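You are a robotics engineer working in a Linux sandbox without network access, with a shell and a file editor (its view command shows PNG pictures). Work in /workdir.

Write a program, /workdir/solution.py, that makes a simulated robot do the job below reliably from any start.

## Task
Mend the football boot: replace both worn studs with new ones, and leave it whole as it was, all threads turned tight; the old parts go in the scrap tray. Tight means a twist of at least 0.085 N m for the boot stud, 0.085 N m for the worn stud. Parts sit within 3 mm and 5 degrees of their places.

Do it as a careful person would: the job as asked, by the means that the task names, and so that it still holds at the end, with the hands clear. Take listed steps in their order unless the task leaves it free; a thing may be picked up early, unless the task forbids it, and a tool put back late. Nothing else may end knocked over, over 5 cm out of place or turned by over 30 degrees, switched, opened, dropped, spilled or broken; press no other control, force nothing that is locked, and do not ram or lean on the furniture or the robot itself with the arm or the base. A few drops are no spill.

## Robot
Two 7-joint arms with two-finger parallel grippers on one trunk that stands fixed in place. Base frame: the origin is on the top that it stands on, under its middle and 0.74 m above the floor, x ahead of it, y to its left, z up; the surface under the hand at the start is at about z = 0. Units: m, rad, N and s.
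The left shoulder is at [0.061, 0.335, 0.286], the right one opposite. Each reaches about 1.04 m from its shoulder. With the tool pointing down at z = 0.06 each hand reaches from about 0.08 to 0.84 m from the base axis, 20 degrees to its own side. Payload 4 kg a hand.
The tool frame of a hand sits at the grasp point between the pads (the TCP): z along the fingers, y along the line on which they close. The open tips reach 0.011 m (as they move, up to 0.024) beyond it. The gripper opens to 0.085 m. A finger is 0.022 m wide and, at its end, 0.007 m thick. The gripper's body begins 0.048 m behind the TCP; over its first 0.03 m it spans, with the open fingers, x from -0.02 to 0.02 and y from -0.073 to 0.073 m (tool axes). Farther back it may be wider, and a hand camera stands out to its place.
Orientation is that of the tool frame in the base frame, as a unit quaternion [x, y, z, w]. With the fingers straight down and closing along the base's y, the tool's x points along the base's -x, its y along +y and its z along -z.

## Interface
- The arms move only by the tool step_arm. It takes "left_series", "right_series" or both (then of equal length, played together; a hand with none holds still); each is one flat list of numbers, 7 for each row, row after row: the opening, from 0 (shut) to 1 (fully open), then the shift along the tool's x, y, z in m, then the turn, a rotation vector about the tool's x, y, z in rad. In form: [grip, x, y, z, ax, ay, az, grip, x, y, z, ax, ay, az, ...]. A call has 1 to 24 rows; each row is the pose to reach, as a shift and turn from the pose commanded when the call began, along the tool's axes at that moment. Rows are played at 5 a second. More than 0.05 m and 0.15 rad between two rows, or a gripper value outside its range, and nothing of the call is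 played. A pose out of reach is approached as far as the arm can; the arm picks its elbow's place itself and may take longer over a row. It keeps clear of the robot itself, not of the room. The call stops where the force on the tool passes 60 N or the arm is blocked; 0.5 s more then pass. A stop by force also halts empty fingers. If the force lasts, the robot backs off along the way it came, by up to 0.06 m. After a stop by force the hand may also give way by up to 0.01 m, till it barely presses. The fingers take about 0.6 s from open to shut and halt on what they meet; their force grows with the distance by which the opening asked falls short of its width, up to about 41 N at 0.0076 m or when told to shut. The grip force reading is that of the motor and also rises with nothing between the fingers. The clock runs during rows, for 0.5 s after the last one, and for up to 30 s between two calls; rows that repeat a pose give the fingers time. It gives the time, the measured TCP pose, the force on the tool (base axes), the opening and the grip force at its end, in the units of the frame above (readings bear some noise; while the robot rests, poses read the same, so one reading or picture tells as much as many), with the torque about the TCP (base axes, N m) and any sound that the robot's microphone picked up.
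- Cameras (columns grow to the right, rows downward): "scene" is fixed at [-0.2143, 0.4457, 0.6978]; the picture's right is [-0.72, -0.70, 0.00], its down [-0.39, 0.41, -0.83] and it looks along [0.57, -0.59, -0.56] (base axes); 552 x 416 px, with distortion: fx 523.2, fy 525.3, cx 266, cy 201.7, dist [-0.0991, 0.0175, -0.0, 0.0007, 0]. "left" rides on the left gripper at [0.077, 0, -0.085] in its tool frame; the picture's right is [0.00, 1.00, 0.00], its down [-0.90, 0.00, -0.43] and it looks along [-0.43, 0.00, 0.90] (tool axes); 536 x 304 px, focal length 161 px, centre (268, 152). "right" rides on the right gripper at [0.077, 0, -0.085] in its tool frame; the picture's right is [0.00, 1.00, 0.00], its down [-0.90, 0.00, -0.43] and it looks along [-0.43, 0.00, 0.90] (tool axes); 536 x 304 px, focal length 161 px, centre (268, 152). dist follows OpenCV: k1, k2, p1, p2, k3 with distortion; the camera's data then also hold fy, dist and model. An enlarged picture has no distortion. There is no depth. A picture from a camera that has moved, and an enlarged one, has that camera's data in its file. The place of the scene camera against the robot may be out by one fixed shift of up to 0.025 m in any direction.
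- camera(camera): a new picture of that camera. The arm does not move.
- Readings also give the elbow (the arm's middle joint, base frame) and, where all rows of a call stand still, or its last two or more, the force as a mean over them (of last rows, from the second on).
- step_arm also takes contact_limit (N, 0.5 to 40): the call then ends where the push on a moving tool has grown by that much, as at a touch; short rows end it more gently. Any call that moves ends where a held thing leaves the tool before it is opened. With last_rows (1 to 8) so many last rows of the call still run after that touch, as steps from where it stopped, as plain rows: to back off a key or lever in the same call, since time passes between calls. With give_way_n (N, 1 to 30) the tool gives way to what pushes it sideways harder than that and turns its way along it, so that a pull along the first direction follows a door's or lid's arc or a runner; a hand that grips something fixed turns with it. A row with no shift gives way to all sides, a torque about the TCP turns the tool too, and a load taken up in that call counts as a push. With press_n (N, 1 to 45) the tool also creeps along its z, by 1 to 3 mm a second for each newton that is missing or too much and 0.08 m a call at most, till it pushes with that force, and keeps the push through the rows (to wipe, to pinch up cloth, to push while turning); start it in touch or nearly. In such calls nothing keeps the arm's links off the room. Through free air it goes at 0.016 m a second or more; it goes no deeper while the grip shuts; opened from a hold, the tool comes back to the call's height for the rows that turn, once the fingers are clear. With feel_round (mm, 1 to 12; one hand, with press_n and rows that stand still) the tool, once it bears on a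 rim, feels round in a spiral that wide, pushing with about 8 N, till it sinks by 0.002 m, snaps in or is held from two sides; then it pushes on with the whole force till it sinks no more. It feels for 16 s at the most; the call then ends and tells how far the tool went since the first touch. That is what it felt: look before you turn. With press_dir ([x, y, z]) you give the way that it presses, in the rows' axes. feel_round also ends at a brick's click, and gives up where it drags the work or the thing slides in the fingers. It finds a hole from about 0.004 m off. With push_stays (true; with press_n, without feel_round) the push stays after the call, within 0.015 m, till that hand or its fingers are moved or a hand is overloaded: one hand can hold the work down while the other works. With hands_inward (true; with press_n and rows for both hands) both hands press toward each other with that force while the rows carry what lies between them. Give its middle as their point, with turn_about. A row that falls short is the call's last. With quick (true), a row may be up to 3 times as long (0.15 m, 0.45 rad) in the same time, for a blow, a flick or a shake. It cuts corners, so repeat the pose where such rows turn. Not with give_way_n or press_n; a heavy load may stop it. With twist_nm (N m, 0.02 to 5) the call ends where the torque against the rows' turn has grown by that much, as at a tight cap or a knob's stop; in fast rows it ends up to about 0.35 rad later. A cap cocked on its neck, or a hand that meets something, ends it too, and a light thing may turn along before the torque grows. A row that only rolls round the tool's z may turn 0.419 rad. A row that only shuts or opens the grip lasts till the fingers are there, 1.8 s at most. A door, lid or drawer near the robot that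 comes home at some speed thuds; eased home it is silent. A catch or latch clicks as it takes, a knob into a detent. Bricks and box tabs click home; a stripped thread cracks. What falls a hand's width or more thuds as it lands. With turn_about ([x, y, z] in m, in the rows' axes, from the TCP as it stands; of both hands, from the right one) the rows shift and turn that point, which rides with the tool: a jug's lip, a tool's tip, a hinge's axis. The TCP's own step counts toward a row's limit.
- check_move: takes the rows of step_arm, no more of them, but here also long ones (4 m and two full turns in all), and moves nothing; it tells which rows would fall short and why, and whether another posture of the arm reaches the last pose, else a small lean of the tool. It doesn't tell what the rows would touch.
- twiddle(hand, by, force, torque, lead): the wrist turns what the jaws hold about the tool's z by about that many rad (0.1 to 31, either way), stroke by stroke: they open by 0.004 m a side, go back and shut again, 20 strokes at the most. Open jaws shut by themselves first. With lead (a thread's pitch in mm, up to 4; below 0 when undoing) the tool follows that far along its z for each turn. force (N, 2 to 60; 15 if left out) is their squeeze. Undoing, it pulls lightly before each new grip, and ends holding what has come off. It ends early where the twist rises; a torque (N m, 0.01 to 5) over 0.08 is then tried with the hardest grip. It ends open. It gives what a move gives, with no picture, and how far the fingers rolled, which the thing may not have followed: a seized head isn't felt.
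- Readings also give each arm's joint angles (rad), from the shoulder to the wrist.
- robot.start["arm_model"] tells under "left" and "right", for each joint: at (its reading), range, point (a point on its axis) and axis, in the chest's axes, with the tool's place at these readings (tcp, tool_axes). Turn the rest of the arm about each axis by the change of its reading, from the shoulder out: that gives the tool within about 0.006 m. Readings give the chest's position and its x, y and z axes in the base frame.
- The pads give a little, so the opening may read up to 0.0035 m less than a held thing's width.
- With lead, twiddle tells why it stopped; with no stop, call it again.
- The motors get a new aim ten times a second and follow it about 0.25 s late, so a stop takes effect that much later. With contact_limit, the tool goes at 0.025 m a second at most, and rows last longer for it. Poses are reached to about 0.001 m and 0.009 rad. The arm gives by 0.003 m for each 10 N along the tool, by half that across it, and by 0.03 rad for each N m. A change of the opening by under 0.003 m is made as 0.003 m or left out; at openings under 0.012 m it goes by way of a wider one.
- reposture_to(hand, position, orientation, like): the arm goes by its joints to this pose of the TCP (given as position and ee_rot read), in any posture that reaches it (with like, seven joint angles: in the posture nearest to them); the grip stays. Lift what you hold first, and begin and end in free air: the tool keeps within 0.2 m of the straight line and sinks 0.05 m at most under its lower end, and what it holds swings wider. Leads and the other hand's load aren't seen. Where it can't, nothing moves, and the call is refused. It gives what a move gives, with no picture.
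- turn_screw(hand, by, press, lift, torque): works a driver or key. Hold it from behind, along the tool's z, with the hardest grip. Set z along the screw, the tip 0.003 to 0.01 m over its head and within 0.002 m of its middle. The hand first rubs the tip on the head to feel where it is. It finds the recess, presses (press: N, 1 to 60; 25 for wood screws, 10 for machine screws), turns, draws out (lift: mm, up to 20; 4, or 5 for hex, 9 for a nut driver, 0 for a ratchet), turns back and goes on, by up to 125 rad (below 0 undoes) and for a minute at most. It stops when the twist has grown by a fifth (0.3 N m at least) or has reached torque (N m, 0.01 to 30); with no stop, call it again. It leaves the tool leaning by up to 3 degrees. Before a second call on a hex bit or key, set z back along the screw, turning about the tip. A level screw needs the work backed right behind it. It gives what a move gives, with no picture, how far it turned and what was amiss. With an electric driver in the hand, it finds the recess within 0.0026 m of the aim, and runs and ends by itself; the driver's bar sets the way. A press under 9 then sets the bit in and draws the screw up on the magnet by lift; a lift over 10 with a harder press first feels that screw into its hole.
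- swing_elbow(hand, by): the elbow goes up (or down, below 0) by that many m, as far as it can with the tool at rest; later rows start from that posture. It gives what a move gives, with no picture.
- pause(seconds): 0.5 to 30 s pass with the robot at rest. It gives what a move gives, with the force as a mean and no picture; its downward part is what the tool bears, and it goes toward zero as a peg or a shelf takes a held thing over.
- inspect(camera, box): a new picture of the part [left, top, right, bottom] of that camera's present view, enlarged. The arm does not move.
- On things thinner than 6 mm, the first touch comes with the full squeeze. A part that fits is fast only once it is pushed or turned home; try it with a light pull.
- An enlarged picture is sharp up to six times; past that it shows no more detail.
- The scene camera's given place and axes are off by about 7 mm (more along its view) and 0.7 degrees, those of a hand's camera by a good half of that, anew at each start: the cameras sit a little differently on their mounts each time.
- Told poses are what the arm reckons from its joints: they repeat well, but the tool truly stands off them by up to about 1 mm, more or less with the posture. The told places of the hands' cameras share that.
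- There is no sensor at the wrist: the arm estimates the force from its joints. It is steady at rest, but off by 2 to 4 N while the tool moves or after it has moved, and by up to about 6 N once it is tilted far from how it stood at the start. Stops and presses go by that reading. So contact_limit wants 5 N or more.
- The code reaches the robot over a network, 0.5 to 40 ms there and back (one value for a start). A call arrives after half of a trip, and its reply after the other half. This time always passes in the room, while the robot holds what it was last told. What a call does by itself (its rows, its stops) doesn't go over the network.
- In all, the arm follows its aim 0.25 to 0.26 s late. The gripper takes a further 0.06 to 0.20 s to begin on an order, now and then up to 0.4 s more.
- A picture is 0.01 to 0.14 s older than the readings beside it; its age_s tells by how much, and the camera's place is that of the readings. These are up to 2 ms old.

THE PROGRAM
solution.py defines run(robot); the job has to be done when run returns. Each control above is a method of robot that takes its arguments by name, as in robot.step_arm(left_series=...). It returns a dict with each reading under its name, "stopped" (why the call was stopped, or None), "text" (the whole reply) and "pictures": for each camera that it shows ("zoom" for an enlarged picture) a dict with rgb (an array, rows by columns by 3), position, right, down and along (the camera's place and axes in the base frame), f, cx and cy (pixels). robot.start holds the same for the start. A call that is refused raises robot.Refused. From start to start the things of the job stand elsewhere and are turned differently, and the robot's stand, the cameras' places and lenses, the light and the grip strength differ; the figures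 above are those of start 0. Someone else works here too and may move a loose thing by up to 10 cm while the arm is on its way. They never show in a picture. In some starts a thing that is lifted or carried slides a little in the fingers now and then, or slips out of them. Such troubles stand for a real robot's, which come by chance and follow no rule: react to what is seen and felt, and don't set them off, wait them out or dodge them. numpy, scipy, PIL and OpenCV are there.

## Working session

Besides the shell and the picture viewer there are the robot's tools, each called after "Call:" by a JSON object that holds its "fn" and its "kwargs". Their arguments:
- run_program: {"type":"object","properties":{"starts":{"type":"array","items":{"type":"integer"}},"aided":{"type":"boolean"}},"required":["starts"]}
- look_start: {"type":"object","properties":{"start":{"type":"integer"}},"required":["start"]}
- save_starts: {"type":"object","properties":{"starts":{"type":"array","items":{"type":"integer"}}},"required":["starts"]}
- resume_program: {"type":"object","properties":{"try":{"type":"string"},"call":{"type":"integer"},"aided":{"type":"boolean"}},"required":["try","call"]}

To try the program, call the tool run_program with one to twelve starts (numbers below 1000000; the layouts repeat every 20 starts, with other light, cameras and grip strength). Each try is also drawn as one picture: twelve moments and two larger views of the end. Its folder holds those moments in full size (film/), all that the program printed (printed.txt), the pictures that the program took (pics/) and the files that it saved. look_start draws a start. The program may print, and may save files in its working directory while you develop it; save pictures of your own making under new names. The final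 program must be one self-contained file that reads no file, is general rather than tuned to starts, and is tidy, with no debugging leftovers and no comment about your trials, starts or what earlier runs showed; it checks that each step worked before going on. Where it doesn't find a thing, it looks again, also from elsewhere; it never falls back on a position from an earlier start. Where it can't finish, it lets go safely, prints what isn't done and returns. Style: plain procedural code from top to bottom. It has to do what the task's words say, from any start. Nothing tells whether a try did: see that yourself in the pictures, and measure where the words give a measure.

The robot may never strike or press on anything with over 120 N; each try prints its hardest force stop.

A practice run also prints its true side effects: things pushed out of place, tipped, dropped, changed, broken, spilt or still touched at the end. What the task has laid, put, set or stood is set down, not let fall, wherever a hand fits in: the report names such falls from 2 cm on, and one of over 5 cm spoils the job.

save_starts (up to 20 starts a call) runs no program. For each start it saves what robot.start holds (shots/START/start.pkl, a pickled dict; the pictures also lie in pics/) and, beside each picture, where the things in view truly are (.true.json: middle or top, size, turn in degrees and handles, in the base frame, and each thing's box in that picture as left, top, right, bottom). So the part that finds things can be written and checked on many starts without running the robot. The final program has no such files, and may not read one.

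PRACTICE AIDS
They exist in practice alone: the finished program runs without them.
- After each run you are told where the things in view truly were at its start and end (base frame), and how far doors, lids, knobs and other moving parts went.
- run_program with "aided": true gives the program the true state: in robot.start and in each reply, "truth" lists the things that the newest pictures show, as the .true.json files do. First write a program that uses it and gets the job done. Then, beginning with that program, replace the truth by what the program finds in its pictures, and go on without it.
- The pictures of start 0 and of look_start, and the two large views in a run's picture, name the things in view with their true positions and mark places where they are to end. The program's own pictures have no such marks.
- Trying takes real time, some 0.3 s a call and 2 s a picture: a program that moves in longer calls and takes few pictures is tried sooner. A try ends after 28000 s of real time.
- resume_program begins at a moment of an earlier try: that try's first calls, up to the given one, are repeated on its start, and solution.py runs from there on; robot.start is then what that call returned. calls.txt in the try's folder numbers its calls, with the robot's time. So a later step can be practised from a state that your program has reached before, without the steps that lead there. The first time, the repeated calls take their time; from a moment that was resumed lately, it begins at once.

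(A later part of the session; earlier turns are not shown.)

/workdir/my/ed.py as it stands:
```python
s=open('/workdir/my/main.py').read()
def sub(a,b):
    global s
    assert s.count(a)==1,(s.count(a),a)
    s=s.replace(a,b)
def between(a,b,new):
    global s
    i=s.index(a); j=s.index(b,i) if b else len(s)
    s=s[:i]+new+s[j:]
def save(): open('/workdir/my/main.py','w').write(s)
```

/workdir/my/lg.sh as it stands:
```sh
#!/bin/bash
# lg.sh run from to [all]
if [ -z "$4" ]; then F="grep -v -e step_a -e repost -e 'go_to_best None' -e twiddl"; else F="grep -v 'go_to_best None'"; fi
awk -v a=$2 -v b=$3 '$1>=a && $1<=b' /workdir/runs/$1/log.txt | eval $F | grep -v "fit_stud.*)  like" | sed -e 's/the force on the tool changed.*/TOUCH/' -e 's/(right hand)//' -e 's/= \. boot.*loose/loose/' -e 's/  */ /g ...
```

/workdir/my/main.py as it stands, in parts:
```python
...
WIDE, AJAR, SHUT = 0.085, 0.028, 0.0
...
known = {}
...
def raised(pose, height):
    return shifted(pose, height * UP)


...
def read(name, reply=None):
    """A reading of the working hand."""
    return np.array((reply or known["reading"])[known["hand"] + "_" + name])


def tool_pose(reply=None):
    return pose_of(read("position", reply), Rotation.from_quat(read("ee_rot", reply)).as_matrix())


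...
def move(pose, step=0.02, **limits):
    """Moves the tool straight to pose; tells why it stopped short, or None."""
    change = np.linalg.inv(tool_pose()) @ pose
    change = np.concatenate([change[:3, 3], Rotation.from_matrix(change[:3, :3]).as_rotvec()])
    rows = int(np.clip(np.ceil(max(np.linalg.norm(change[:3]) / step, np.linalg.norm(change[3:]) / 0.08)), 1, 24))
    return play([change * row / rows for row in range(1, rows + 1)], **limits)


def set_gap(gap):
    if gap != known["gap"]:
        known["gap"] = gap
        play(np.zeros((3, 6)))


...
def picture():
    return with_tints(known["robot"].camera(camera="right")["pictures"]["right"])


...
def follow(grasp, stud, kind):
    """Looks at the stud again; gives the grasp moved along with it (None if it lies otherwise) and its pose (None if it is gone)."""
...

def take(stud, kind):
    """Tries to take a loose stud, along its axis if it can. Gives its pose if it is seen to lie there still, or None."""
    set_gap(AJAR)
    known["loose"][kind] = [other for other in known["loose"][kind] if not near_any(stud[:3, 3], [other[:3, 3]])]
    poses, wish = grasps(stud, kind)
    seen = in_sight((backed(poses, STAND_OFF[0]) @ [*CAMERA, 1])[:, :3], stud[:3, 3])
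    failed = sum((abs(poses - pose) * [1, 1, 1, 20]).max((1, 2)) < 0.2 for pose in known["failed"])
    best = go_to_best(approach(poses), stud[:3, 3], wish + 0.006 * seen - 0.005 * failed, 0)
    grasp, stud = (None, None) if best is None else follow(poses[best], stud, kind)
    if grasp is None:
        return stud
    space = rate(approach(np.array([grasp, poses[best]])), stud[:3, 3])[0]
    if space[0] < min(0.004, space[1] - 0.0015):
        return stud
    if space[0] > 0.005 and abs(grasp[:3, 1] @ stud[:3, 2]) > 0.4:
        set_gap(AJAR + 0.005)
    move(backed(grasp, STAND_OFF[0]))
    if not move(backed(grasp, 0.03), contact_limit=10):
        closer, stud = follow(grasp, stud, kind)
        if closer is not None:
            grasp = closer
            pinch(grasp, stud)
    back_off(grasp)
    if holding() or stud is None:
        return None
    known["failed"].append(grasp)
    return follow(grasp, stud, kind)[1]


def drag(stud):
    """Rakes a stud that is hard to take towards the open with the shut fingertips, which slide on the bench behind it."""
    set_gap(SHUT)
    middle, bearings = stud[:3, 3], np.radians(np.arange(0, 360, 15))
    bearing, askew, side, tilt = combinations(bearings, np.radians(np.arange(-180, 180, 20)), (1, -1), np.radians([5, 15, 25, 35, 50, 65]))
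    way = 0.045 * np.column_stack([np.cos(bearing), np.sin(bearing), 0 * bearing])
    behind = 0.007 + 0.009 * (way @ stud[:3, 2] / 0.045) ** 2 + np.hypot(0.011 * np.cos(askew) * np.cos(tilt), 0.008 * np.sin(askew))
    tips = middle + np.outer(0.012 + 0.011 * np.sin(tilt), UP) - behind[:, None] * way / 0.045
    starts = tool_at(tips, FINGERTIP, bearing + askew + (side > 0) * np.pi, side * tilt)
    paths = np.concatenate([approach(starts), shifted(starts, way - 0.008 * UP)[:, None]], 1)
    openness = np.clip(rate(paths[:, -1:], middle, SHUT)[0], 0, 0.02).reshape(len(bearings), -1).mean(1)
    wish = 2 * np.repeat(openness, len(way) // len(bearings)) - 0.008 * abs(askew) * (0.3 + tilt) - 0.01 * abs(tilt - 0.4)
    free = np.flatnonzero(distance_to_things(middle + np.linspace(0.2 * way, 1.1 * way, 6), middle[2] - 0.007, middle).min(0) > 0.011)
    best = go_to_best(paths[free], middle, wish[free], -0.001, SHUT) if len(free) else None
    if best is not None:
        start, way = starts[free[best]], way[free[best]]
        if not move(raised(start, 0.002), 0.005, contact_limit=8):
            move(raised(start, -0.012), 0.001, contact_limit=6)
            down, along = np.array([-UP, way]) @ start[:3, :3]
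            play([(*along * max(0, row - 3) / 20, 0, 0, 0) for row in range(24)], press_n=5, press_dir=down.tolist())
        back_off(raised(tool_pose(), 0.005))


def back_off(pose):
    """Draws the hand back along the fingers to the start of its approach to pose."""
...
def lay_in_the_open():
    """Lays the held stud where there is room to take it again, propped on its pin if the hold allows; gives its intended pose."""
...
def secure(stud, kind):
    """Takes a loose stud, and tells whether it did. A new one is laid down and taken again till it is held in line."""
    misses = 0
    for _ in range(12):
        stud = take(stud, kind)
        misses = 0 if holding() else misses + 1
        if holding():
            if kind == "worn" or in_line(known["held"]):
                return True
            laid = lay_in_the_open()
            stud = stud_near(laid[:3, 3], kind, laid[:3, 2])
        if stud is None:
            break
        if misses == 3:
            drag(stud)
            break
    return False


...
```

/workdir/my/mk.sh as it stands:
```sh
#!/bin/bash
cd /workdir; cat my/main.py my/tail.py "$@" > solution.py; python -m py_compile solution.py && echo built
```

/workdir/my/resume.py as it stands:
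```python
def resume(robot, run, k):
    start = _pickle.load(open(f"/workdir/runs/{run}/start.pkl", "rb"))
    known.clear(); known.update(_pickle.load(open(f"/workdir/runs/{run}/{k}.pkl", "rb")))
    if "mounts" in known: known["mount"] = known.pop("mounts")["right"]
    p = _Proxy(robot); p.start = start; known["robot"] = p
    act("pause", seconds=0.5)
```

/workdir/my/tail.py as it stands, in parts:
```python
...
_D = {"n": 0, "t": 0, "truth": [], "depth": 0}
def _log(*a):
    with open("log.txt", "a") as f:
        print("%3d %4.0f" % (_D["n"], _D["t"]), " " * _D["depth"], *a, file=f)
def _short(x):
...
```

Call:
{"fn": "run_program", "kwargs": {"starts": [63,71,67,62], "aided": true}}

```text
start 63: the program ran to its end; ended at 1206 s after 277 calls; force stops 0; side effects: none; picture: runs/025_start63/film.png
truly, at the start (base frame, m): boot stud middle [0.204, -0.005, 0.008], turned -126.0 degrees; boot stud middle [0.322, 0.054, 0.13], turned 180.0 degrees; boot stud middle [0.274, -0.078, 0.13], turned 180.0 degrees; boot stud middle [0.234, -0.208, 0.008], turned -15.0 degrees; boot stud middle [0.273, -0.131, 0.13], turned 180.0 degrees; boot stud middle [0.331, -0.131, 0.13], turned 180.0 degrees; worn stud middle [0.283, 0.054, 0.127], turned 180.0 degrees; worn stud middle [0.335, -0.078, 0.127], turned 180.0 degrees; scrap tin top [0.275, 0.195, 0.004], turned -90.0 degrees; stud chart middle [0.577, -0.132, 0.133], turned -95.0 degrees; stud holder middle [0.285, -0.265, 0.011], turned -90.0 degrees; scrap tray middle [0.275, 0.195, 0.014], turned -90.0 degrees
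truly, at the end (base frame, m): boot stud middle [0.283, 0.054, 0.13], turned 103.0 degrees; boot stud middle [0.322, 0.054, 0.13], turned 180.0 degrees; boot stud middle [0.274, -0.078, 0.13], turned 180.0 degrees; boot stud middle [0.335, -0.078, 0.13], turned 88.0 degrees; boot stud middle [0.273, -0.131, 0.13], turned 180.0 degrees; boot stud middle [0.331, -0.131, 0.13], turned 180.0 degrees; worn stud middle [0.267, 0.168, 0.013], turned -149.0 degrees; worn stud middle [0.266, 0.217, 0.013], turned 151.0 degrees; scrap tin top [0.275, 0.195, 0.004], turned -90.0 degrees; stud chart middle [0.577, -0.132, 0.133], turned -95.0 degrees; stud holder middle [0.285, -0.265, 0.011], turned -90.0 degrees; scrap tray middle [0.275, 0.195, 0.014], turned -90.0 degrees

start 71: the program ran to its end; ended at 1285 s after 436 calls; force stops 0; side effects: none; picture: runs/025_start71/film.png
truly, at the start (base frame, m): boot stud middle [0.245, -0.109, 0.008], turned 132.0 degrees; boot stud middle [0.322, 0.104, 0.13], turned 180.0 degrees; boot stud middle [0.274, -0.028, 0.13], turned 180.0 degrees; boot stud middle [0.238, 0.058, 0.008], turned -1.0 degrees; boot stud middle [0.273, -0.081, 0.13], turned 180.0 degrees; boot stud middle [0.331, -0.081, 0.13], turned 180.0 degrees; worn stud middle [0.283, 0.104, 0.127], turned 180.0 degrees; worn stud middle [0.335, -0.028, 0.127], turned 180.0 degrees; scrap tin top [0.275, 0.245, 0.004], turned -90.0 degrees; stud chart middle [0.588, 0.058, 0.133], turned -93.0 degrees; stud holder middle [0.32, -0.093, 0.011], turned -95.0 degrees; scrap tray middle [0.275, 0.245, 0.014], turned -90.0 degrees
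truly, at the end (base frame, m): boot stud middle [0.245, -0.109, 0.008], turned 132.0 degrees; boot stud middle [0.322, 0.104, 0.13], turned 180.0 degrees; boot stud middle [0.274, -0.028, 0.13], turned 180.0 degrees; boot stud middle [0.283, 0.104, 0.13], turned 171.0 degrees; boot stud middle [0.273, -0.081, 0.13], turned 180.0 degrees; boot stud middle [0.331, -0.081, 0.13], turned 180.0 degrees; worn stud middle [0.263, 0.218, 0.013], turned -150.0 degrees; worn stud middle [0.263, 0.266, 0.013], turned -179.0 degrees; scrap tin top [0.275, 0.245, 0.004], turned -90.0 degrees
Not done: no loose new stud can be found and taken

start 67: the program ran to its end; ended at 1442 s after 386 calls; force stops 0; side effects: none; picture: runs/025_start67/film.png
truly, at the start (base frame, m): boot stud middle [0.308, -0.208, 0.008], turned -50.0 degrees; boot stud middle [0.221, 0.004, 0.13], turned 180.0 degrees; boot stud middle [0.174, -0.128, 0.13], turned 180.0 degrees; boot stud middle [0.098, -0.078, 0.008], turned -13.0 degrees; boot stud middle [0.173, -0.181, 0.13], turned 180.0 degrees; boot stud middle [0.231, -0.181, 0.13], turned 180.0 degrees; worn stud middle [0.183, 0.004, 0.127], turned 180.0 degrees; worn stud middle [0.235, -0.128, 0.127], turned 180.0 degrees; scrap tin top [0.175, 0.145, 0.004], turned -90.0 degrees; stud chart middle [0.548, -0.082, 0.133], turned -87.0 degrees; dubbin can middle [0.59, -0.58, 0.039], turned -90.0 degrees
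truly, at the end (base frame, m): boot stud middle [0.183, 0.004, 0.13], turned 151.0 degrees; boot stud middle [0.221, 0.004, 0.13], turned 180.0 degrees; boot stud middle [0.174, -0.128, 0.13], turned 180.0 degrees; boot stud middle [0.235, -0.128, 0.13], turned 2.0 degrees; boot stud middle [0.173, -0.181, 0.13], turned 180.0 degrees; boot stud middle [0.231, -0.181, 0.13], turned 180.0 degrees; worn stud middle [0.164, 0.121, 0.013], turned 150.0 degrees; worn stud middle [0.165, 0.169, 0.013], turned -177.0 degrees; scrap tin top [0.175, 0.145, 0.004], turned -90.0 degrees; stud holder middle [0.185, -0.315, 0.011], turned -90.0 degrees; stud chart middle [0.548, -0.082, 0.133], turned -87.0 degrees; scrap tray middle [0.175, 0.145, 0.014], turned -90.0 degrees

start 62: the program ran to its end; ended at 1137 s after 233 calls; force stops 0; side effects: none; picture: runs/025_start62/film.png
truly, at the start (base frame, m): boot stud middle [0.36, -0.208, 0.008], turned 45.0 degrees; boot stud middle [0.271, 0.004, 0.13], turned 180.0 degrees; boot stud middle [0.224, -0.128, 0.13], turned 180.0 degrees; boot stud middle [0.122, -0.258, 0.008], turned -53.0 degrees; boot stud middle [0.223, -0.181, 0.13], turned 180.0 degrees; boot stud middle [0.281, -0.181, 0.13], turned 180.0 degrees; worn stud middle [0.233, 0.004, 0.127], turned 180.0 degrees; worn stud middle [0.285, -0.128, 0.127], turned 180.0 degrees; scrap tin top [0.225, 0.145, 0.004], turned -90.0 degrees; stud chart middle [0.555, -0.099, 0.133], turned -92.0 degrees; scrap tray middle [0.225, 0.145, 0.014], turned -90.0 degrees; stud holder middle [0.235, -0.315, 0.011], turned -90.0 degrees
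truly, at the end (base frame, m): boot stud middle [0.285, -0.128, 0.13], turned 112.0 degrees; boot stud middle [0.271, 0.004, 0.13], turned 180.0 degrees; boot stud middle [0.224, -0.128, 0.13], turned 180.0 degrees; boot stud middle [0.233, 0.004, 0.13], turned -69.0 degrees; boot stud middle [0.223, -0.181, 0.13], turned 180.0 degrees; boot stud middle [0.281, -0.181, 0.13], turned 180.0 degrees; worn stud middle [0.214, 0.169, 0.013], turned -150.0 degrees; worn stud middle [0.213, 0.122, 0.013], turned -90.0 degrees; scrap tin top [0.225, 0.145, 0.004], turned -90.0 degrees; scrap tray middle [0.225, 0.145, 0.014], turned -90.0 degrees; stud chart middle [0.555, -0.099, 0.133], turned -92.0 degrees; stud holder middle [0.235, -0.315, 0.011], turned -90.0 degrees
```

```bash
cd /workdir/my; grep -h -e REFUSED -e OFF ../runs/025*/log.txt | cut -c1-200; grep -n -e "> renew" -e "> drag" ../runs/025_start71/log.txt ../runs/025_start6*/log.txt | cut -c1-150;  W=170 ./lg.sh 025_start71 70 330 | grep -v -e "> survey" | head -70
```

```text
 84  507      - repost 328.1 -125.9 292.1 g27.7 F [-0.3, -0.4, -0.8]  OFF [ 0.78 -0.02  0.01  1.95  0.16  1.06 -0.05] [ 0.54 -0.01 -0.23  1.94  0.16  1.06 -0.05] 
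200  901      - repost 323.6 -190.5 326.8 g84.8 F [1.3, -0.5, -0.4]  OFF [ 0.48  0.02  0.04  1.78 -0.04  1.4   0.66] [ 0.19  0.03 -0.26  1.77 -0.04  1.4   0.65] 
201  905      - repost 229.4 -79.7 339.9 g84.8 F [0.7, -0.4, -0.4]  OFF [ 1.05 -0.05  0.    1.81  0.08  1.34  2.08] [ 0.85 -0.04 -0.19  1.8   0.07  1.34  2.09] 
257  983      - repost 323.6 -190.5 327.5 g85.1 F [-0.5, -0.5, 0.5]  OFF [ 0.47  0.02  0.03  1.78 -0.04  1.4   0.66] [ 0.16  0.03 -0.29  1.77 -0.03  1.4   0.64] 
258  988      - repost 229.3 -80.1 339.4 g85.1 F [-0.7, -1.4, 1.5]  OFF [ 1.05 -0.05  0.    1.81  0.08  1.34  2.08] [ 0.83 -0.05 -0.2   1.8   0.07  1.34  2.09] 
290 1052      - repost 324.3 -190.9 328.1 g85.1 F [-1.3, -0.9, -0.4]  OFF [ 0.47  0.02  0.03  1.78 -0.04  1.4   0.66] [ 0.17  0.03 -0.28  1.76 -0.04  1.4   0.65] 
291 1056      - repost 230.0 -79.7 340.3 g85.1 F [-0.2, -1.1, -1.4]  OFF [ 1.05 -0.05  0.    1.81  0.08  1.34  2.08] [ 0.88 -0.05 -0.15  1.8   0.07  1.34  2.09] 
379 1204      - repost 324.4 -190.6 327.1 g85.1 F [-0.7, -1.4, -0.7]  OFF [ 0.46  0.02  0.02  1.78 -0.04  1.4   0.66] [ 0.15  0.03 -0.3   1.77 -0.03  1.4   0.64] 
380 1208      - repost 229.8 -80.6 340.1 g85.1 F [-0.2, -0.9, -0.3]  OFF [ 1.05 -0.05  0.    1.81  0.08  1.34  2.08] [ 0.83 -0.04 -0.2   1.8   0.06  1.34  2.1 ] 
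../runs/025_start71/log.txt:89: 67  471  > renew [0.2813 0.1032 0.1280]
../runs/025_start71/log.txt:239:168  823  > renew [0.3335 -0.0284 0.1280]
../runs/025_start62/log.txt:89: 67  477  > renew [0.2852 -0.1278 0.1280]
../runs/025_start62/log.txt:179:130  752  > renew [0.2342 0.0039 0.1280]
../runs/025_start63/log.txt:91: 69  475  > renew [0.2839 0.0539 0.1280]
../runs/025_start63/log.txt:188:139  758  > renew [0.3356 -0.0778 0.1280]
../runs/025_start67/log.txt:94: 72  504  > renew [0.1833 0.0052 0.1280]
../runs/025_start67/log.txt:298:214  964  > renew [0.2355 -0.1268 0.1280]
 71 478 < fit_stud new [0.2340 0.0580 0.0080] = (P(235.2 59.9 8.0 h110 l12),0.513) TRUE boot [0.238, 0.058, 0.008] y-1.0 t102 like 0.84 0.02
 72 478 < fit_stud new [0.2440 -0.1080 0.0080] = (P(242.5 -112.4 8.0 h-140 l-0),0.511) TRUE boot [0.245, -0.109, 0.008] y132.0 t90 like 0.82 0.12
 82 495 < survey loose P(235.2 59.9 8.0 h110 l12) P(242.5 -112.4 8.0 h-140 l-0) P(261.2 217.2 12.0 h-60 l-90) P(261.6 265.2 12.0 h-30 l-90)
 82 495 > take P(242.5 -112.4 8.0 h-140 l-0) new
 83 500 < go_to_best [0.2425 -0.1124 0.0080] . = None 
 83 500 < take = None 
 83 500 > take P(235.2 59.9 8.0 h110 l12) new
 86 514 < go_to_best [0.2352 0.0599 0.0080] . = 697 of 3456 room 1 tool P(229.1 57.7 27.0 h-0 l75) q [ 1.4 0.5 -0.1 2. 0.4 0.7 1.4]
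 87 514 < fit_stud new [0.2352 0.0599 0.0080] = (P(236.5 59.8 8.0 h108 l12),0.648) TRUE boot [0.238, 0.058, 0.008] y-1.0 t102 like 0.79 0.02
 87 514 < take = P(236.5 59.8 8.0 h108 l12) 
 87 514 > take P(236.5 59.8 8.0 h108 l12) new
 88 516 < go_to_best [0.2365 0.0598 0.0080] . = 699 of 3456 room 3 tool P(226.2 58.0 27.0 h-2 l75) q [ 1.4 0.5 -0.1 2. 0.4 0.7 1.4]
 89 516 < fit_stud new [0.2365 0.0598 0.0080] = (P(236.7 60.0 8.0 h110 l12),0.645) TRUE boot [0.238, 0.058, 0.008] y-1.0 t102 like 0.76 0.02
 92 521 < fit_stud new [0.2367 0.0600 0.0080] = (P(236.6 59.9 8.0 h110 l12),0.701) TRUE boot [0.238, 0.058, 0.008] y-1.0 t102 like 0.84 0.03
 92 521 > pinch P(226.3 57.7 27.0 h-0 l75) P(236.6 59.9 8.0 h110 l12)
 95 527 < pinch = None held P(-5.0 0.0 20.7 h-90 l-0)
 97 532 < take = None 
 97 532 > lay_in_the_open
 98 538 < go_to_best [0.1400 -0.4200 0.0080] . = 197 of 5244 room 15 tool P(133.1 201.7 26.4 h50 l73) q [ 1.5 0.6 -0. 1.8 0.4 0.6 2.1]
103 552 < lay_in_the_open = P(140.0 210.0 8.0 h140 l-0) 
104 552 < fit_stud new [0.1400 0.2100 0.0080] = (P(137.9 212.2 8.0 h158 l12),0.741) TRUE boot [0.141, 0.212, 0.008] y49.0 t102 like 0.81 0.02
104 552 > take P(137.9 212.2 8.0 h158 l12) new
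105 557 < go_to_best [0.1379 0.2122 0.0080] . = 81 of 3456 room 22 tool P(141.2 210.9 27.4 h-22 l65) q [ 1.1 0.8 -0. 1.5 -0.5 1. 2. ]
106 557 < fit_stud new [0.1379 0.2122 0.0080] = (P(138.1 211.4 8.0 h160 l-0),0.619) TRUE boot [0.141, 0.212, 0.008] y49.0 t102 like 0.86 0.08
109 562 < fit_stud new [0.1381 0.2114 0.0080] = (P(137.0 211.9 8.0 h160 l12),0.664) TRUE boot [0.141, 0.212, 0.008] y49.0 t102 like 0.78 0.07
109 562 > pinch P(140.3 210.7 27.4 h-20 l65) P(137.0 211.9 8.0 h160 l12)
112 568 < pinch = None held P(-5.7 0.0 18.2 h-180 l13)
114 574 < take = None 
114 574 > lay_in_the_open
115 578 < go_to_best [0.1400 -0.4200 0.0080] . = 561 of 5244 room 32 tool P(168.6 210.0 27.0 h-0 l77) q [ 1.2 0.8 -0. 1.3 -0.2 1.1 2. ]
120 592 < lay_in_the_open = P(170.0 210.0 8.0 h180 l-0) 
121 592 < fit_stud new [0.1700 0.2100 0.0080] = (P(169.5 208.9 8.0 h180 l-0),0.742) TRUE boot [0.174, 0.21, 0.008] y91.0 t90 like 0.80 0.06
121 592 > take P(169.5 208.9 8.0 h180 l-0) new
122 596 < go_to_best [0.1695 0.2089 0.0080] . = 91 of 3456 room 14 tool P(178.5 208.9 26.5 h-0 l50) q [ 0.9 1.1 -0. 0.9 -0.5 1.6 2.3]
123 596 < fit_stud new [0.1695 0.2089 0.0080] = (P(169.4 208.8 8.0 h180 l-0),0.706) TRUE boot [0.174, 0.21, 0.008] y91.0 t90 like 0.92 0.07
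126 601 < fit_stud new [0.1694 0.2088 0.0080] = (P(169.3 209.0 8.0 h-178 l-0),0.730) TRUE boot [0.174, 0.21, 0.008] y91.0 t90 like 0.91 0.07
126 601 > pinch P(178.3 209.3 26.5 h2 l50) P(169.3 209.0 8.0 h-178 l-0)
129 607 < pinch = None held P(-4.9 0.0 20.2 h180 l40)
131 612 < take = None 
131 612 > lay_in_the_open
133 621 < go_to_best [0.1400 -0.4200 0.0080] . = 568 of 5244 room 17 tool P(162.1 207.2 27.0 h20 l80) q [ 1.5 0.7 -0. 1.5 0.2 0.9 1.8]
138 635 < lay_in_the_open = P(170.0 210.0 8.0 h-160 l-50) 
139 635 < fit_stud new [0.1700 0.2100 0.0080] = (P(169.6 209.2 8.0 h-160 l-54),0.750) TRUE boot [0.173, 0.211, 0.01] y166.0 t35 like 0.88 0.04
139 635 > take P(169.6 209.2 8.0 h-160 l-54) new
141 643 < go_to_best [0.1696 0.2092 0.0080] . = 88 of 3456 room 16 tool P(177.1 211.9 28.1 h20 l55) q [ 1.1 1.3 -0.1 0.5 -0.3 1.8 2.4]
142 643 < fit_stud new [0.1696 0.2092 0.0080] = (P(170.0 210.6 8.0 h-170 l-54),0.528) TRUE boot [0.173, 0.211, 0.01] y166.0 t35 like 0.89 0.05
145 649 < fit_stud new [0.1700 0.2106 0.0080] = (P(169.6 209.5 8.0 h-160 l-54),0.733) TRUE boot [0.173, 0.211, 0.01] y166.0 t35 like 0.91 0.03
145 649 > pinch P(177.1 212.2 28.1 h20 l55) P(169.6 209.5 8.0 h-160 l-54)
148 655 < pinch = None held P(-4.8 -0.0 20.4 h180 l89)
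150 660 < take = None 
150 660 < fetch = True 
150 660 > start_thread [0.2813 0.1032 0.1280]
152 664 < go_to_best [0.2813 0.1032 0.1320] = 20 of 36 room 17 tool P(276.8 105.8 152.3 h-30 l89) q [ 1.1 0.5 -0.1 1.6 0. 1.1 2.3]
159 677 < start_thread = True 
159 677 > grip_on [0.2813 0.1032 0.1280] new 0.132
160 679 < go_to_best [0.2813 0.1032 0.1320] = 11 of 24 room 16 tool P(281.3 103.2 153.5 h-15 l90) q [ 1.1 0.5 0. 1.5 -0. 1.1 1.8]
161 679 < fit_stud new [0.2813 0.1032 0.1320] = (P(281.5 103.4 132.0 h32 l-90),0.647) TRUE boot [0.283, 0.104, 0.134] y121.0 t0 like 0.87 0.06
164 682 < grip_on = True 
164 682 > tighten
167 822 < tighten = True 
168 823 < renew = None 
168 823 > renew [0.3335 -0.0284 0.1280]
168 823 > fetch new .
172 838 < fit_stud new [0.2440 -0.1100 0.0080] = (P(242.5 -112.8 8.0 h-140 l-0),0.532) TRUE boot [0.245, -0.109, 0.008] y132.0 t90 like 0.81 0.12
182 854 < survey loose P(242.5 -112.8 8.0 h-140 l-0) P(261.2 217.2 12.0 h-60 l-90) P(261.6 265.2 12.0 h-30 l-90)
182 854 > take P(242.5 -112.8 8.0 h-140 l-0) new
183 859 < go_to_best [0.2425 -0.1128 0.0080] . = None 
183 859 < take = None 
187 872 < fit_stud new [0.2440 -0.1100 0.0080] = (P(242.2 -112.4 8.0 h-138 l-0),0.570) TRUE boot [0.245, -0.109, 0.008] y132.0 t90 like 0.77 0.12
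197 888 < survey loose P(242.2 -112.4 8.0 h-138 l-0) P(261.2 217.2 12.0 h-60 l-90) P(261.6 265.2 12.0 h-30 l-90)
```

```bash
cd /workdir/my && W=150 ./lg.sh 025_start67 85 400 | grep -v -e "> survey" -e fit_stud -e "> pinch" -e "take = None" -e "> lay" | sed -e 's/< go_to_best.*= [0-9]* of [0-9]*/G/' | head -90
```

```text
 92 531 < survey loose P(304.9 -206.1 8.0 h8 l-54) P(99.2 -73.4 8.0 h76 l-0) P(164.9 122.2 12.0 h180 l-90) P(166.2 169.5 12.0 h-88 l-90)
 92 531 > take P(304.9 -206.1 8.0 h8 l-54) new
 94 543 G room 20 tool P(307.2 -205.8 26.9 h-172 l80) q [ 0.4 0.4 -0. 2.1 -0.1 0.8 -0.2]
 95 543 < take = P(309.8 -205.2 8.0 h38 l-0) 
 95 543 > take P(309.8 -205.2 8.0 h38 l-0) new
 96 547 G room 17 tool P(311.9 -203.6 26.8 h-142 l85) q [ 0.5 0.3 -0. 2.2 0. 0.7 0.2]
103 559 < pinch = None held P(-1.2 0.0 18.8 h180 l-5)
106 570 G room 21 tool P(380.5 -177.1 26.6 h-100 l85) q [ 0.5 0.4 -0. 2. 0.1 0.8 0.8]
111 583 < lay_in_the_open = P(380.0 -180.0 8.0 h80 l-0) 
112 583 > take P(380.6 -180.1 8.0 h82 l-0) new
114 590 G room 23 tool P(379.4 -189.0 26.5 h82 l50) q [-0.4 0.6 0. 2.3 -1. 0.8 -0.4]
121 602 < pinch = None held P(5.1 -0.0 20.4 h0 l40)
126 617 G room 41 tool P(345.7 -232.6 27.2 h120 l80) q [ 0.6 0.3 0. 2.3 0.3 0.6 -1.8]
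131 630 < lay_in_the_open = P(350.0 -240.0 8.0 h120 l-50) 
132 630 > take P(356.2 -250.1 8.0 h118 l12) new
135 648 G room 18 tool P(362.0 -261.0 24.9 h-62 l40) q [-0.4 0.9 -0. 1.7 -0.5 1.4 2.8]
142 660 < pinch = None held P(-4.3 0.0 19.5 h180 l38)
145 673 G room 15 tool P(405.9 -322.9 26.2 h-60 l78) q [0.3 0.3 0. 2.2 0.4 0.6 1.5]
150 686 < lay_in_the_open = P(410.0 -330.0 8.0 h120 l-50) 
151 686 > take P(415.9 -338.8 8.0 h120 l12) new
152 692 G room 19 tool P(420.1 -346.0 26.5 h-60 l80) q [-0.2 0.5 -0.1 1.9 -0.1 0.9 2.4]
159 703 < pinch = None held P(5.1 -0.0 18.7 h180 l-2)
162 714 G room 25 tool P(442.1 -363.9 26.8 h-60 l88) q [-0. 0.4 0. 2. 0. 0.7 2.1]
167 727 < lay_in_the_open = P(440.0 -360.0 8.0 h120 l-0) 
168 727 > take P(439.9 -358.7 8.0 h118 l-0) new
169 732 G room 21 tool P(444.4 -367.2 27.0 h-62 l55) q [-0.5 0.8 -0. 1.4 -0.3 1.4 2.7]
176 744 < pinch = None held P(-2.1 -0.0 21.0 h180 l35)
179 757 G room 16 tool P(406.3 -323.5 27.7 h-60 l75) q [ 0.3 0.3 -0. 2.2 0.5 0.6 1.4]
184 771 < lay_in_the_open = P(410.0 -330.0 8.0 h120 l-50) 
185 771 > take P(410.6 -329.4 8.0 h120 l-54) new
186 778 G room 28 tool P(415.4 -337.7 27.0 h-60 l55) q [-0.4 0.8 -0. 1.6 -0.3 1.3 2.7]
193 789 < pinch = None held P(-2.2 -0.0 20.8 h180 l89)
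195 794 < fetch = True 
195 794 > start_thread [0.1833 0.0052 0.1280]
198 802 G room 15 tool P(180.9 6.1 152.8 h-20 l89) q [ 1.2 0.2 -0.1 2. 0. 0.9 2.4]
205 814 < start_thread = True 
205 814 > grip_on [0.1833 0.0052 0.1280] new 0.132
206 815 G room 16 tool P(183.3 5.2 153.5 h-15 l90) q [ 1.3 0.2 0.1 1.9 -0. 1. 1.7]
210 818 < grip_on = True 
210 818 > tighten
213 963 < tighten = True 
214 964 < renew = None 
214 964 > renew [0.2355 -0.1268 0.1280]
214 964 > fetch new .
228 990 < survey loose P(98.8 -73.4 8.0 h74 l-0) P(164.9 122.2 12.0 h180 l-90) P(166.2 169.5 12.0 h-88 l-90)
228 990 > take P(98.8 -73.4 8.0 h74 l-0) new
229 995 < go_to_best [0.0988 -0.0734 0.0080] . = None 
245 1024 < survey loose P(98.9 -74.4 8.0 h80 l-0) P(164.9 122.2 12.0 h180 l-90) P(166.2 169.5 12.0 h-88 l-90)
245 1024 > take P(98.9 -74.4 8.0 h80 l-0) new
249 1045 G room 1 tool P(96.9 -79.4 26.9 h60 l85) q [ 1.3 0.3 -0.1 2.3 -0. 0.7 2.8]
250 1045 < take = P(99.1 -73.9 8.0 h76 l-0) 
250 1045 > take P(99.1 -73.9 8.0 h76 l-0) new
250 1045 < go_to_best [0.0991 -0.0739 0.0080] . = None 
278 1075 < survey loose P(99.2 -73.7 8.0 h78 l-0) P(164.9 122.2 12.0 h180 l-90) P(166.2 169.5 12.0 h-88 l-90)
278 1075 > take P(99.2 -73.7 8.0 h78 l-0) new
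282 1099 G room 0 tool P(97.0 -78.7 26.9 h58 l85) q [ 1.3 0.3 -0.1 2.3 -0. 0.7 2.8]
289 1110 < pinch = None held P(-7.1 0.0 18.9 h0 l-5)
295 1126 G room 14 tool P(295.6 110.1 24.6 h-60 l35) q [ 0.3 0.9 -0.1 1.9 -1.2 1. 2.7]
300 1140 < lay_in_the_open = P(290.0 120.0 8.0 h-60 l-50) 
301 1140 > take P(290.6 121.6 8.0 h-58 l-54) new
304 1152 G room 23 tool P(286.4 128.4 27.5 h-58 l65) q [ 1.3 0.9 -0. 1.1 0.3 1.4 0.7]
337 1189 < survey loose P(478.4 34.8 97.0 h114 l12) P(294.2 76.2 8.0 h70 l-0) P(164.9 122.2 12.0 h180 l-90) P(166.2 169.5 12.0 h-88 l-90)
337 1189 > take P(294.2 76.2 8.0 h70 l-0) new
340 1203 G room 16 tool P(291.9 70.0 26.5 h-110 l85) q [ 1. 0.5 -0. 1.8 -0. 0.7 0.2]
347 1214 < pinch = None held P(5.7 -0.0 18.6 h-180 l5)
350 1225 G room 10 tool P(345.3 38.0 25.2 h-60 l45) q [ 1.3 1.1 -0. 1.1 0.5 1.6 0.6]
355 1239 < lay_in_the_open = P(350.0 30.0 8.0 h120 l-50) 
356 1239 > take P(350.5 30.9 8.0 h122 l-54) new
358 1248 G room 17 tool P(355.6 22.7 27.0 h-58 l55) q [ 0.3 0.7 -0.1 1.8 -0.7 0.9 2.3]
365 1259 < pinch = None held P(-2.9 0.0 20.8 h180 l89)
367 1264 < fetch = True 
367 1264 > start_thread [0.2355 -0.1268 0.1280]
369 1268 G room 17 tool P(232.5 -125.7 152.8 h-20 l89) q [ 0.8 0.1 -0.1 2.2 0. 0.8 2.8]
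376 1281 < start_thread = True 
376 1281 > grip_on [0.2355 -0.1268 0.1280] new 0.132
377 1282 G room 18 tool P(235.5 -126.8 153.5 h-30 l90) q [0.9 0. 0. 2.2 0. 0.9 1.8]
381 1286 < grip_on = True 
381 1286 > tighten
384 1437 < tighten = True 
385 1438 < renew = None 
```

```bash
cd /workdir/my && W=150 ./lg.sh 025_start67 111 151 all | grep -v -e "> survey"  -e "take = None" -e "> lay" -e repost | sed -e 's/< go_to_best.*= [0-9]* of [0-9]*/G/' | head -90; cd ..; for r in runs/025_start6[23] runs/022_start{23,26,32}; do grep -A1 -e "< lay_in" -e "< pinch.*held" $r/log.txt | grep -e "< lay_in" -e held -e fit_stud | sed -e 's/  */ /g' -e 's/fit_stud new \[[^]]*\]//' | cut -c1-120; done
```

```text
111 583 - step_a 382.6 -168.6 126.8 g28.3 F [0.5, -0.3, -0.5] 
111 583 < lay_in_the_open = P(380.0 -180.0 8.0 h80 l-0) 
112 583 < fit_stud new [0.3800 -0.1800 0.0080] = (P(380.6 -180.1 8.0 h82 l-0),0.719) TRUE boot [0.379, -0.183, 0.008] y-10.0 t90 like 0.76 0.06
112 583 > take P(380.6 -180.1 8.0 h82 l-0) new
114 590 G room 23 tool P(379.4 -189.0 26.5 h82 l50) q [-0.4 0.6 0. 2.3 -1. 0.8 -0.4]
115 590 < fit_stud new [0.3806 -0.1801 0.0080] = (P(380.9 -177.4 8.0 h84 l12),0.651) TRUE boot [0.379, -0.183, 0.008] y-10.0 t90 like 0.94 0.06
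116 592 - step_a 373.1 -249.8 103.0 g28.3 F [2.6, 0.6, -1.2] 
117 596 - step_a 377.9 -205.8 49.2 g28.3 F [1.7, 1.8, -1.8] 
118 596 < fit_stud new [0.3809 -0.1774 0.0080] = (P(381.1 -179.2 8.0 h76 l-0),0.567) TRUE boot [0.379, -0.183, 0.008] y-10.0 t90 like 0.95 0.04
118 596 > pinch P(378.9 -187.9 26.5 h76 l50) P(381.1 -179.2 8.0 h76 l-0)
119 598 - step_a 379.2 -191.0 31.3 g28.3 F [2.4, 1.9, -3.0] 
120 600 - step_a 378.6 -188.0 26.9 g28.3 F [1.7, 1.2, -2.8] 
121 602 - step_a 378.8 -187.8 26.8 g18.5 F [1.9, 1.2, -2.2] 
121 602 < pinch = None held P(5.1 -0.0 20.4 h0 l40)
122 602 - step_a 377.4 -190.4 32.2 g18.5 F [1.7, 1.5, -2.7] 
123 607 - step_a 363.4 -249.9 103.5 g18.5 F [2.6, 1.1, -1.7] 
126 617 G room 41 tool P(345.7 -232.6 27.2 h120 l80) q [ 0.6 0.3 0. 2.3 0.3 0.6 -1.8]
127 621 - step_a 345.4 -233.2 34.9 g18.5 F [-1.0, -1.6, 0.6] 
128 624 - step_a 345.3 -233.0 25.9 g18.5 F [-0.6, -1.1, 1.2] stopped in row 13 : TOUCH
129 625 - step_a 345.3 -233.0 25.8 g27.7 F [-0.8, -1.2, 0.4] 
130 626 - step_a 345.6 -231.9 34.7 g27.7 F [-0.4, -1.2, 0.3] 
131 630 - step_a 335.9 -217.2 125.1 g27.7 F [0.5, -1.3, 0.5] 
131 630 < lay_in_the_open = P(350.0 -240.0 8.0 h120 l-50) 
132 630 < fit_stud new [0.3500 -0.2400 0.0080] = (P(356.2 -250.1 8.0 h118 l12),0.566) TRUE boot [0.357, -0.253, 0.008] y30.0 t102 like 0.93 0.04
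132 630 > take P(356.2 -250.1 8.0 h118 l12) new
135 648 G room 18 tool P(362.0 -261.0 24.9 h-62 l40) q [-0.4 0.9 -0. 1.7 -0.5 1.4 2.8]
136 648 < fit_stud new [0.3562 -0.2501 0.0080] = (P(355.7 -249.2 8.0 h120 l12),0.722) TRUE boot [0.357, -0.253, 0.008] y30.0 t102 like 0.92 0.04
137 650 - step_a 400.3 -326.4 89.6 g27.7 F [0.7, 2.8, 0.3] 
138 653 - step_a 372.6 -279.2 43.5 g27.7 F [1.6, 2.4, -0.4] 
139 653 < fit_stud new [0.3557 -0.2492 0.0080] = (P(355.9 -249.6 8.0 h118 l12),0.710) TRUE boot [0.357, -0.253, 0.008] y30.0 t102 like 0.91 0.03
139 653 > pinch P(361.7 -260.5 24.9 h-62 l40) P(355.9 -249.6 8.0 h118 l12)
140 656 - step_a 363.9 -263.9 30.3 g27.7 F [1.2, 2.7, 1.0] 
141 658 - step_a 361.7 -260.4 23.8 g27.7 F [1.4, 2.2, 0.1] 
142 660 - step_a 361.7 -260.5 24.0 g18.5 F [0.9, 2.4, 0.4] 
142 660 < pinch = None held P(-4.3 0.0 19.5 h180 l38)
143 660 - step_a 363.7 -263.2 30.2 g18.5 F [1.3, 2.7, -0.1] 
144 665 - step_a 397.0 -328.2 89.5 g18.5 F [0.7, 1.6, 0.2] 
145 673 G room 15 tool P(405.9 -322.9 26.2 h-60 l78) q [0.3 0.3 0. 2.2 0.4 0.6 1.5]
146 677 - step_a 406.3 -322.2 33.7 g18.5 F [0.5, -1.0, 0.5] 
147 680 - step_a 405.9 -322.6 26.0 g18.5 F [-0.5, -1.4, 1.0] stopped in row 12 : TOUCH
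148 682 - step_a 405.8 -322.6 26.0 g27.7 F [-0.3, -1.1, 0.5] 
149 682 - step_a 405.1 -322.4 33.3 g27.7 F [0.5, -1.5, 0.4] 
150 686 - step_a 396.3 -304.0 124.1 g27.7 F [0.9, -0.8, 0.2] 
150 686 < lay_in_the_open = P(410.0 -330.0 8.0 h120 l-50) 
151 686 < fit_stud new [0.4100 -0.3300 0.0080] = (P(415.9 -338.8 8.0 h120 l12),0.638) TRUE boot [0.416, -0.341, 0.008] y29.0 t102 like 0.53 0.07
151 686 > take P(415.9 -338.8 8.0 h120 l12) new
 90 519 < pinch = None held P(-4.9 0.0 19.3 h0 l5)
 99 547 < lay_in_the_open = P(350.0 -360.0 8.0 h80 l-50) 
100 547 <  = (P(349.9 -357.8 8.0 h70 l-54),0.702) TRUE boot [0.349, -0.359, 0.01] y-20.0 t35 like 0.79 0.06
109 568 < pinch = None held P(1.0 0.0 20.9 h0 l74)
155 806 < pinch = None held P(6.2 0.0 17.6 h-90 l-0)
166 836 < lay_in_the_open = P(290.0 -390.0 8.0 h-100 l-0) 
167 836 <  = (P(289.2 -391.8 8.0 h-70 l-0),0.584) TRUE boot [0.291, -0.39, 0.008] y-159.0 t90 like 0.79 0.02
175 852 < pinch = None held P(0.8 0.0 18.0 h-180 l-10)
184 875 < lay_in_the_open = P(350.0 -390.0 8.0 h-80 l-0) 
185 875 <  = (P(351.6 -390.8 8.0 h-78 l-0),0.743) TRUE boot [0.351, -0.389, 0.008] y-169.0 t90 like 0.74 0.05
193 894 < pinch = None held P(0.8 -0.0 21.0 h0 l25)
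202 921 < lay_in_the_open = P(380.0 -360.0 8.0 h-120 l-50) 
203 921 <  = (P(379.9 -360.4 8.0 h-126 l-54),0.631) TRUE boot [0.381, -0.36, 0.01] y144.0 t35 like 0.89 0.04
212 950 < pinch = None held P(0.2 0.0 20.3 h180 l79)
 94 522 < pinch = None held P(0.7 0.0 20.1 h180 l20)
104 549 < lay_in_the_open = P(380.0 180.0 8.0 h-60 l-50) 
105 549 <  = (P(381.8 179.6 8.0 h-60 l-54),0.788) TRUE boot [0.38, 0.181, 0.01] y-149.0 t35 like 0.84 0.08
114 567 < pinch = None held P(-1.8 -0.0 20.6 h-180 l84)
165 813 < pinch = None held P(6.7 -0.0 18.9 h-0 l35)
173 840 < lay_in_the_open = P(380.0 -330.0 8.0 h100 l-50) 
174 840 <  = (P(379.0 -339.3 8.0 h90 l-54),0.310) TRUE boot [0.376, -0.344, 0.008] y-40.0 t102 like 0.73 0.05
202 900 < pinch = None held P(1.1 0.0 19.1 h-0 l-12)
210 922 < lay_in_the_open = P(380.0 -330.0 8.0 h60 l-0) 
211 922 <  = (P(380.2 -330.5 8.0 h60 l12),0.567) TRUE boot [0.378, -0.334, 0.008] y-30.0 t90 like 0.74 0.16
219 937 < pinch = None held P(1.3 0.0 18.5 h-0 l0)
227 958 < lay_in_the_open = P(380.0 -330.0 8.0 h60 l-0) 
228 958 <  = (P(380.5 -330.8 8.0 h56 l-0),0.642) TRUE boot [0.379, -0.333, 0.008] y-32.0 t90 like 0.86 0.10
236 976 < pinch = None held P(0.8 0.0 21.2 h0 l25)
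245 1002 < lay_in_the_open = P(380.0 -360.0 8.0 h100 l-50) 
246 1002 <  = (P(380.5 -360.3 8.0 h98 l-54),0.529) TRUE boot [0.38, -0.362, 0.01] y9.0 t35 like 0.85 0.08
255 1031 < pinch = None held P(-2.3 -0.0 20.2 h180 l83)
 49 97 < pinch = None held P(-0.3 0.0 20.8 h-180 l25)
 58 126 < lay_in_the_open = P(380.0 180.0 8.0 h-60 l-50) 
 59 126 <  = (P(381.5 179.2 8.0 h-60 l-54),0.781) TRUE boot [0.38, 0.182, 0.01] y-149.0 t35 like 0.82 0.09
 68 145 < pinch = None held P(-2.9 -0.0 20.0 h-180 l84)
140 309 < pinch = None held P(7.4 0.0 18.5 h-0 l15)
148 335 < lay_in_the_open = P(170.0 -210.0 8.0 h140 l-0) 
149 335 <  = (P(169.2 -210.1 8.0 h140 l-0),0.731) TRUE boot [0.171, -0.211, 0.008] y50.0 t90 like 0.84 0.03
157 351 < pinch = None held P(0.3 0.0 20.9 h-0 l25)
166 381 < lay_in_the_open = P(440.0 120.0 8.0 h-120 l-50) 
167 381 <  = (P(439.2 118.2 8.0 h-120 l-54),0.502) TRUE boot [0.44, 0.12, 0.01] y150.0 t35 like 0.89 0.02
175 402 < pinch = None held P(6.2 -0.0 20.7 h0 l84)
 53 103 < pinch = None held P(-1.1 0.0 18.7 h-180 l-5)
 61 130 < lay_in_the_open = P(140.0 90.0 8.0 h120 l-0) 
 62 130 <  = (P(139.9 89.2 8.0 h118 l-0),0.733) TRUE boot [0.141, 0.086, 0.008] y29.0 t90 like 0.87 0.04
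 72 152 < pinch = None held P(-2.1 -0.0 21.3 h-180 l35)
 84 186 < lay_in_the_open = P(140.0 90.0 8.0 h120 l-50) 
 85 186 <  = (P(140.9 89.9 8.0 h120 l-54),0.646) TRUE boot [0.141, 0.088, 0.01] y30.0 t35 like 0.84 0.04
 95 209 < pinch = None held P(-4.7 -0.0 20.7 h180 l89)
153 313 < pinch = None held P(-4.8 -0.0 20.6 h90 l-0)
161 339 < lay_in_the_open = P(410.0 -120.0 8.0 h0 l-0) 
162 339 <  = (P(412.9 -120.4 8.0 h-0 l-0),0.674) TRUE boot [0.409, -0.121, 0.008] y-90.0 t90 like 0.94 0.02
171 360 < pinch = None held P(-0.7 -0.0 20.1 h180 l25)
180 390 < lay_in_the_open = P(350.0 -150.0 8.0 h-40 l-50) 
181 390 <  = (P(350.2 -148.8 8.0 h-42 l-54),0.782) TRUE boot [0.348, -0.148, 0.01] y-130.0 t35 like 0.93 0.05
190 411 < pinch = None held P(-2.6 0.0 20.0 h180 l84)
 98 526 < pinch = None held P(6.6 -0.0 17.8 h180 l-20)
106 551 < lay_in_the_open = P(410.0 -210.0 8.0 h-100 l-0) 
107 551 <  = (P(407.5 -213.1 8.0 h-94 l-0),0.758) TRUE boot [0.408, -0.211, 0.008] y175.0 t90 like 0.62 0.04
116 571 < pinch = None held P(-6.4 0.0 18.3 h-180 l50)
124 598 < lay_in_the_open = P(440.0 -120.0 8.0 h-100 l-50) 
125 598 <  = (P(438.9 -119.8 8.0 h-102 l-54),0.696) TRUE boot [0.439, -0.118, 0.01] y169.0 t35 like 0.82 0.03
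133 615 < pinch = None held P(-2.7 -0.0 20.8 h180 l89)
189 879 < pinch = None held P(-6.7 -0.0 16.8 h90 l-0)
197 904 < lay_in_the_open = P(320.0 -300.0 8.0 h-160 l-0) 
198 904 <  = (P(319.5 -302.1 8.0 h-58 l-0),0.512) TRUE boot [0.319, -0.301, 0.008] y-149.0 t102 like 0.87 0.06
209 928 < pinch = None held P(-6.1 -0.0 18.6 h-180 l45)
222 962 < lay_in_the_open = P(320.0 -300.0 8.0 h-100 l-50) 
223 962 <  = (P(320.2 -289.8 8.0 h-98 l12),0.529) TRUE boot [0.321, -0.288, 0.008] y170.0 t102 like 0.67 0.07
231 978 < pinch = None held P(-0.2 0.0 19.2 h180 l-17)
239 1003 < lay_in_the_open = P(350.0 -300.0 8.0 h-120 l-0) 
240 1003 <  = (P(350.6 -297.7 8.0 h-120 l12),0.621) TRUE boot [0.353, -0.296, 0.008] y150.0 t102 like 0.59 0.05
248 1019 < pinch = None held P(-1.2 0.0 18.2 h180 l-22)
256 1044 < lay_in_the_open = P(350.0 -330.0 8.0 h-100 l30) 
257 1044 <  = (P(351.9 -338.5 8.0 h-100 l12),0.548) TRUE boot [0.353, -0.335, 0.008] y170.0 t90 like 0.74 0.07
269 1072 < pinch = None held P(-4.4 0.0 20.3 h180 l50)
283 1110 < lay_in_the_open = P(380.0 -270.0 8.0 h-60 l-50) 
284 1110 <  = (P(377.9 -271.1 8.0 h-36 l-54),0.616) TRUE boot [0.377, -0.27, 0.01] y-72.0 t35 like 0.85 0.06
292 1128 < pinch = None held P(-5.0 0.0 20.6 h-180 l74)
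```

```bash
cd /workdir && python - <<'E'
exec(open('my/ed.py').read())
sub('''def take(stud, kind):''','''def take(stud, kind, least_room):''')
sub('''- 0.005 * failed, 0)
    grasp, stud = (None, None) if best is None else follow(poses[best], stud, kind)
''','''- 0.005 * failed, least_room)
    grasp, stud = (None, stud) if best is None else follow(poses[best], stud, kind)
''')
sub('''        stud = take(stud, kind)
        misses''','''        stud = take(stud, kind, 0.001 if misses < 3 else -0.004)
        misses''')
sub('''        if stud is None:
            break
        if misses == 3:
            drag(stud)
            break
''','''        if stud is None or misses == 6 or misses == 3 and drag(stud):
            break
''')
sub('''with the shut fingertips, which slide on the bench behind it."""''','''with the shut fingertips; tells whether there was room for that."""''')
sub('''        back_off(raised(tool_pose(), 0.005))
''','''        back_off(raised(tool_pose(), 0.005))
    return best is not None
''')
save()
E
ls runs/025_start67/k12*; cat > my/x5.py <<'E'
def tr(tag):
    picture()
    T = _D["truth"]; T = T["things"] if isinstance(T, dict) else T
    tool = tool_pose()
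    for t in T:
        if "centre" in t and t["name"] == "boot stud" and np.linalg.norm(np.array(t["centre"]) - tool[:3, 3]) < 0.15 and abs(t["centre"][2] - 0.13) > 0.0005:
            _log(tag, t["centre"], t.get("yaw"), t.get("tilt"), "in tool", (np.linalg.inv(tool) @ [*t["centre"], 1])[:3] * 1000, "believed", _short(tool @ known["held"]))
def set_down(pose):
    tr("start")
    if not move(raised(pose, 0.008), 0.005, contact_limit=10):
        tr("near")
        move(raised(pose, -0.012), 0.001, contact_limit=6)
    tr("touch")
    set_gap(AJAR)
    tr("open")
    back_off(pose)
    tr("off")
def run(robot):
    resume(robot, "025_start67", "k123_lay_in_the_open")
    tr("held")
    lay_in_the_open()
E
my/mk.sh my/resume.py my/x5.py
```

```text
runs/025_start67/k123_lay_in_the_open.pkl
built
```

Call:
{"fn": "resume_program", "kwargs": {"try": "025_start67", "call": 123, "aided": true}}

```text
start 67: the program ran to its end; ended at 631 s after 15 calls; force stops 0; side effects: none; picture: runs/026_start67/film.png
truly, at the start (base frame, m): boot stud middle [0.308, -0.208, 0.008], turned -50.0 degrees; boot stud middle [0.221, 0.004, 0.13], turned 180.0 degrees; boot stud middle [0.174, -0.128, 0.13], turned 180.0 degrees; boot stud middle [0.098, -0.078, 0.008], turned -13.0 degrees; boot stud middle [0.173, -0.181, 0.13], turned 180.0 degrees; boot stud middle [0.231, -0.181, 0.13], turned 180.0 degrees; worn stud middle [0.183, 0.004, 0.127], turned 180.0 degrees; worn stud middle [0.235, -0.128, 0.127], turned 180.0 degrees; scrap tin top [0.175, 0.145, 0.004], turned -90.0 degrees; stud chart middle [0.548, -0.082, 0.133], turned -87.0 degrees; dubbin can middle [0.59, -0.58, 0.039], turned -90.0 degrees
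truly, at the end (base frame, m): boot stud middle [0.357, -0.252, 0.008], turned 30.0 degrees; boot stud middle [0.221, 0.004, 0.13], turned 180.0 degrees; boot stud middle [0.174, -0.128, 0.13], turned 180.0 degrees; boot stud middle [0.098, -0.078, 0.008], turned -13.0 degrees; boot stud middle [0.173, -0.181, 0.13], turned 180.0 degrees; boot stud middle [0.231, -0.181, 0.13], turned 180.0 degrees; worn stud middle [0.164, 0.121, 0.013], turned 150.0 degrees; worn stud middle [0.165, 0.169, 0.013], turned -177.0 degrees; scrap tin top [0.175, 0.145, 0.004], turned -90.0 degrees; stud holder middle [0.185, -0.315, 0.011], turned -90.0 degrees; stud chart middle [0.548, -0.082, 0.133], turned -87.0 degrees; scrap tray middle [0.175, 0.145, 0.014], turned -90.0 degrees
```

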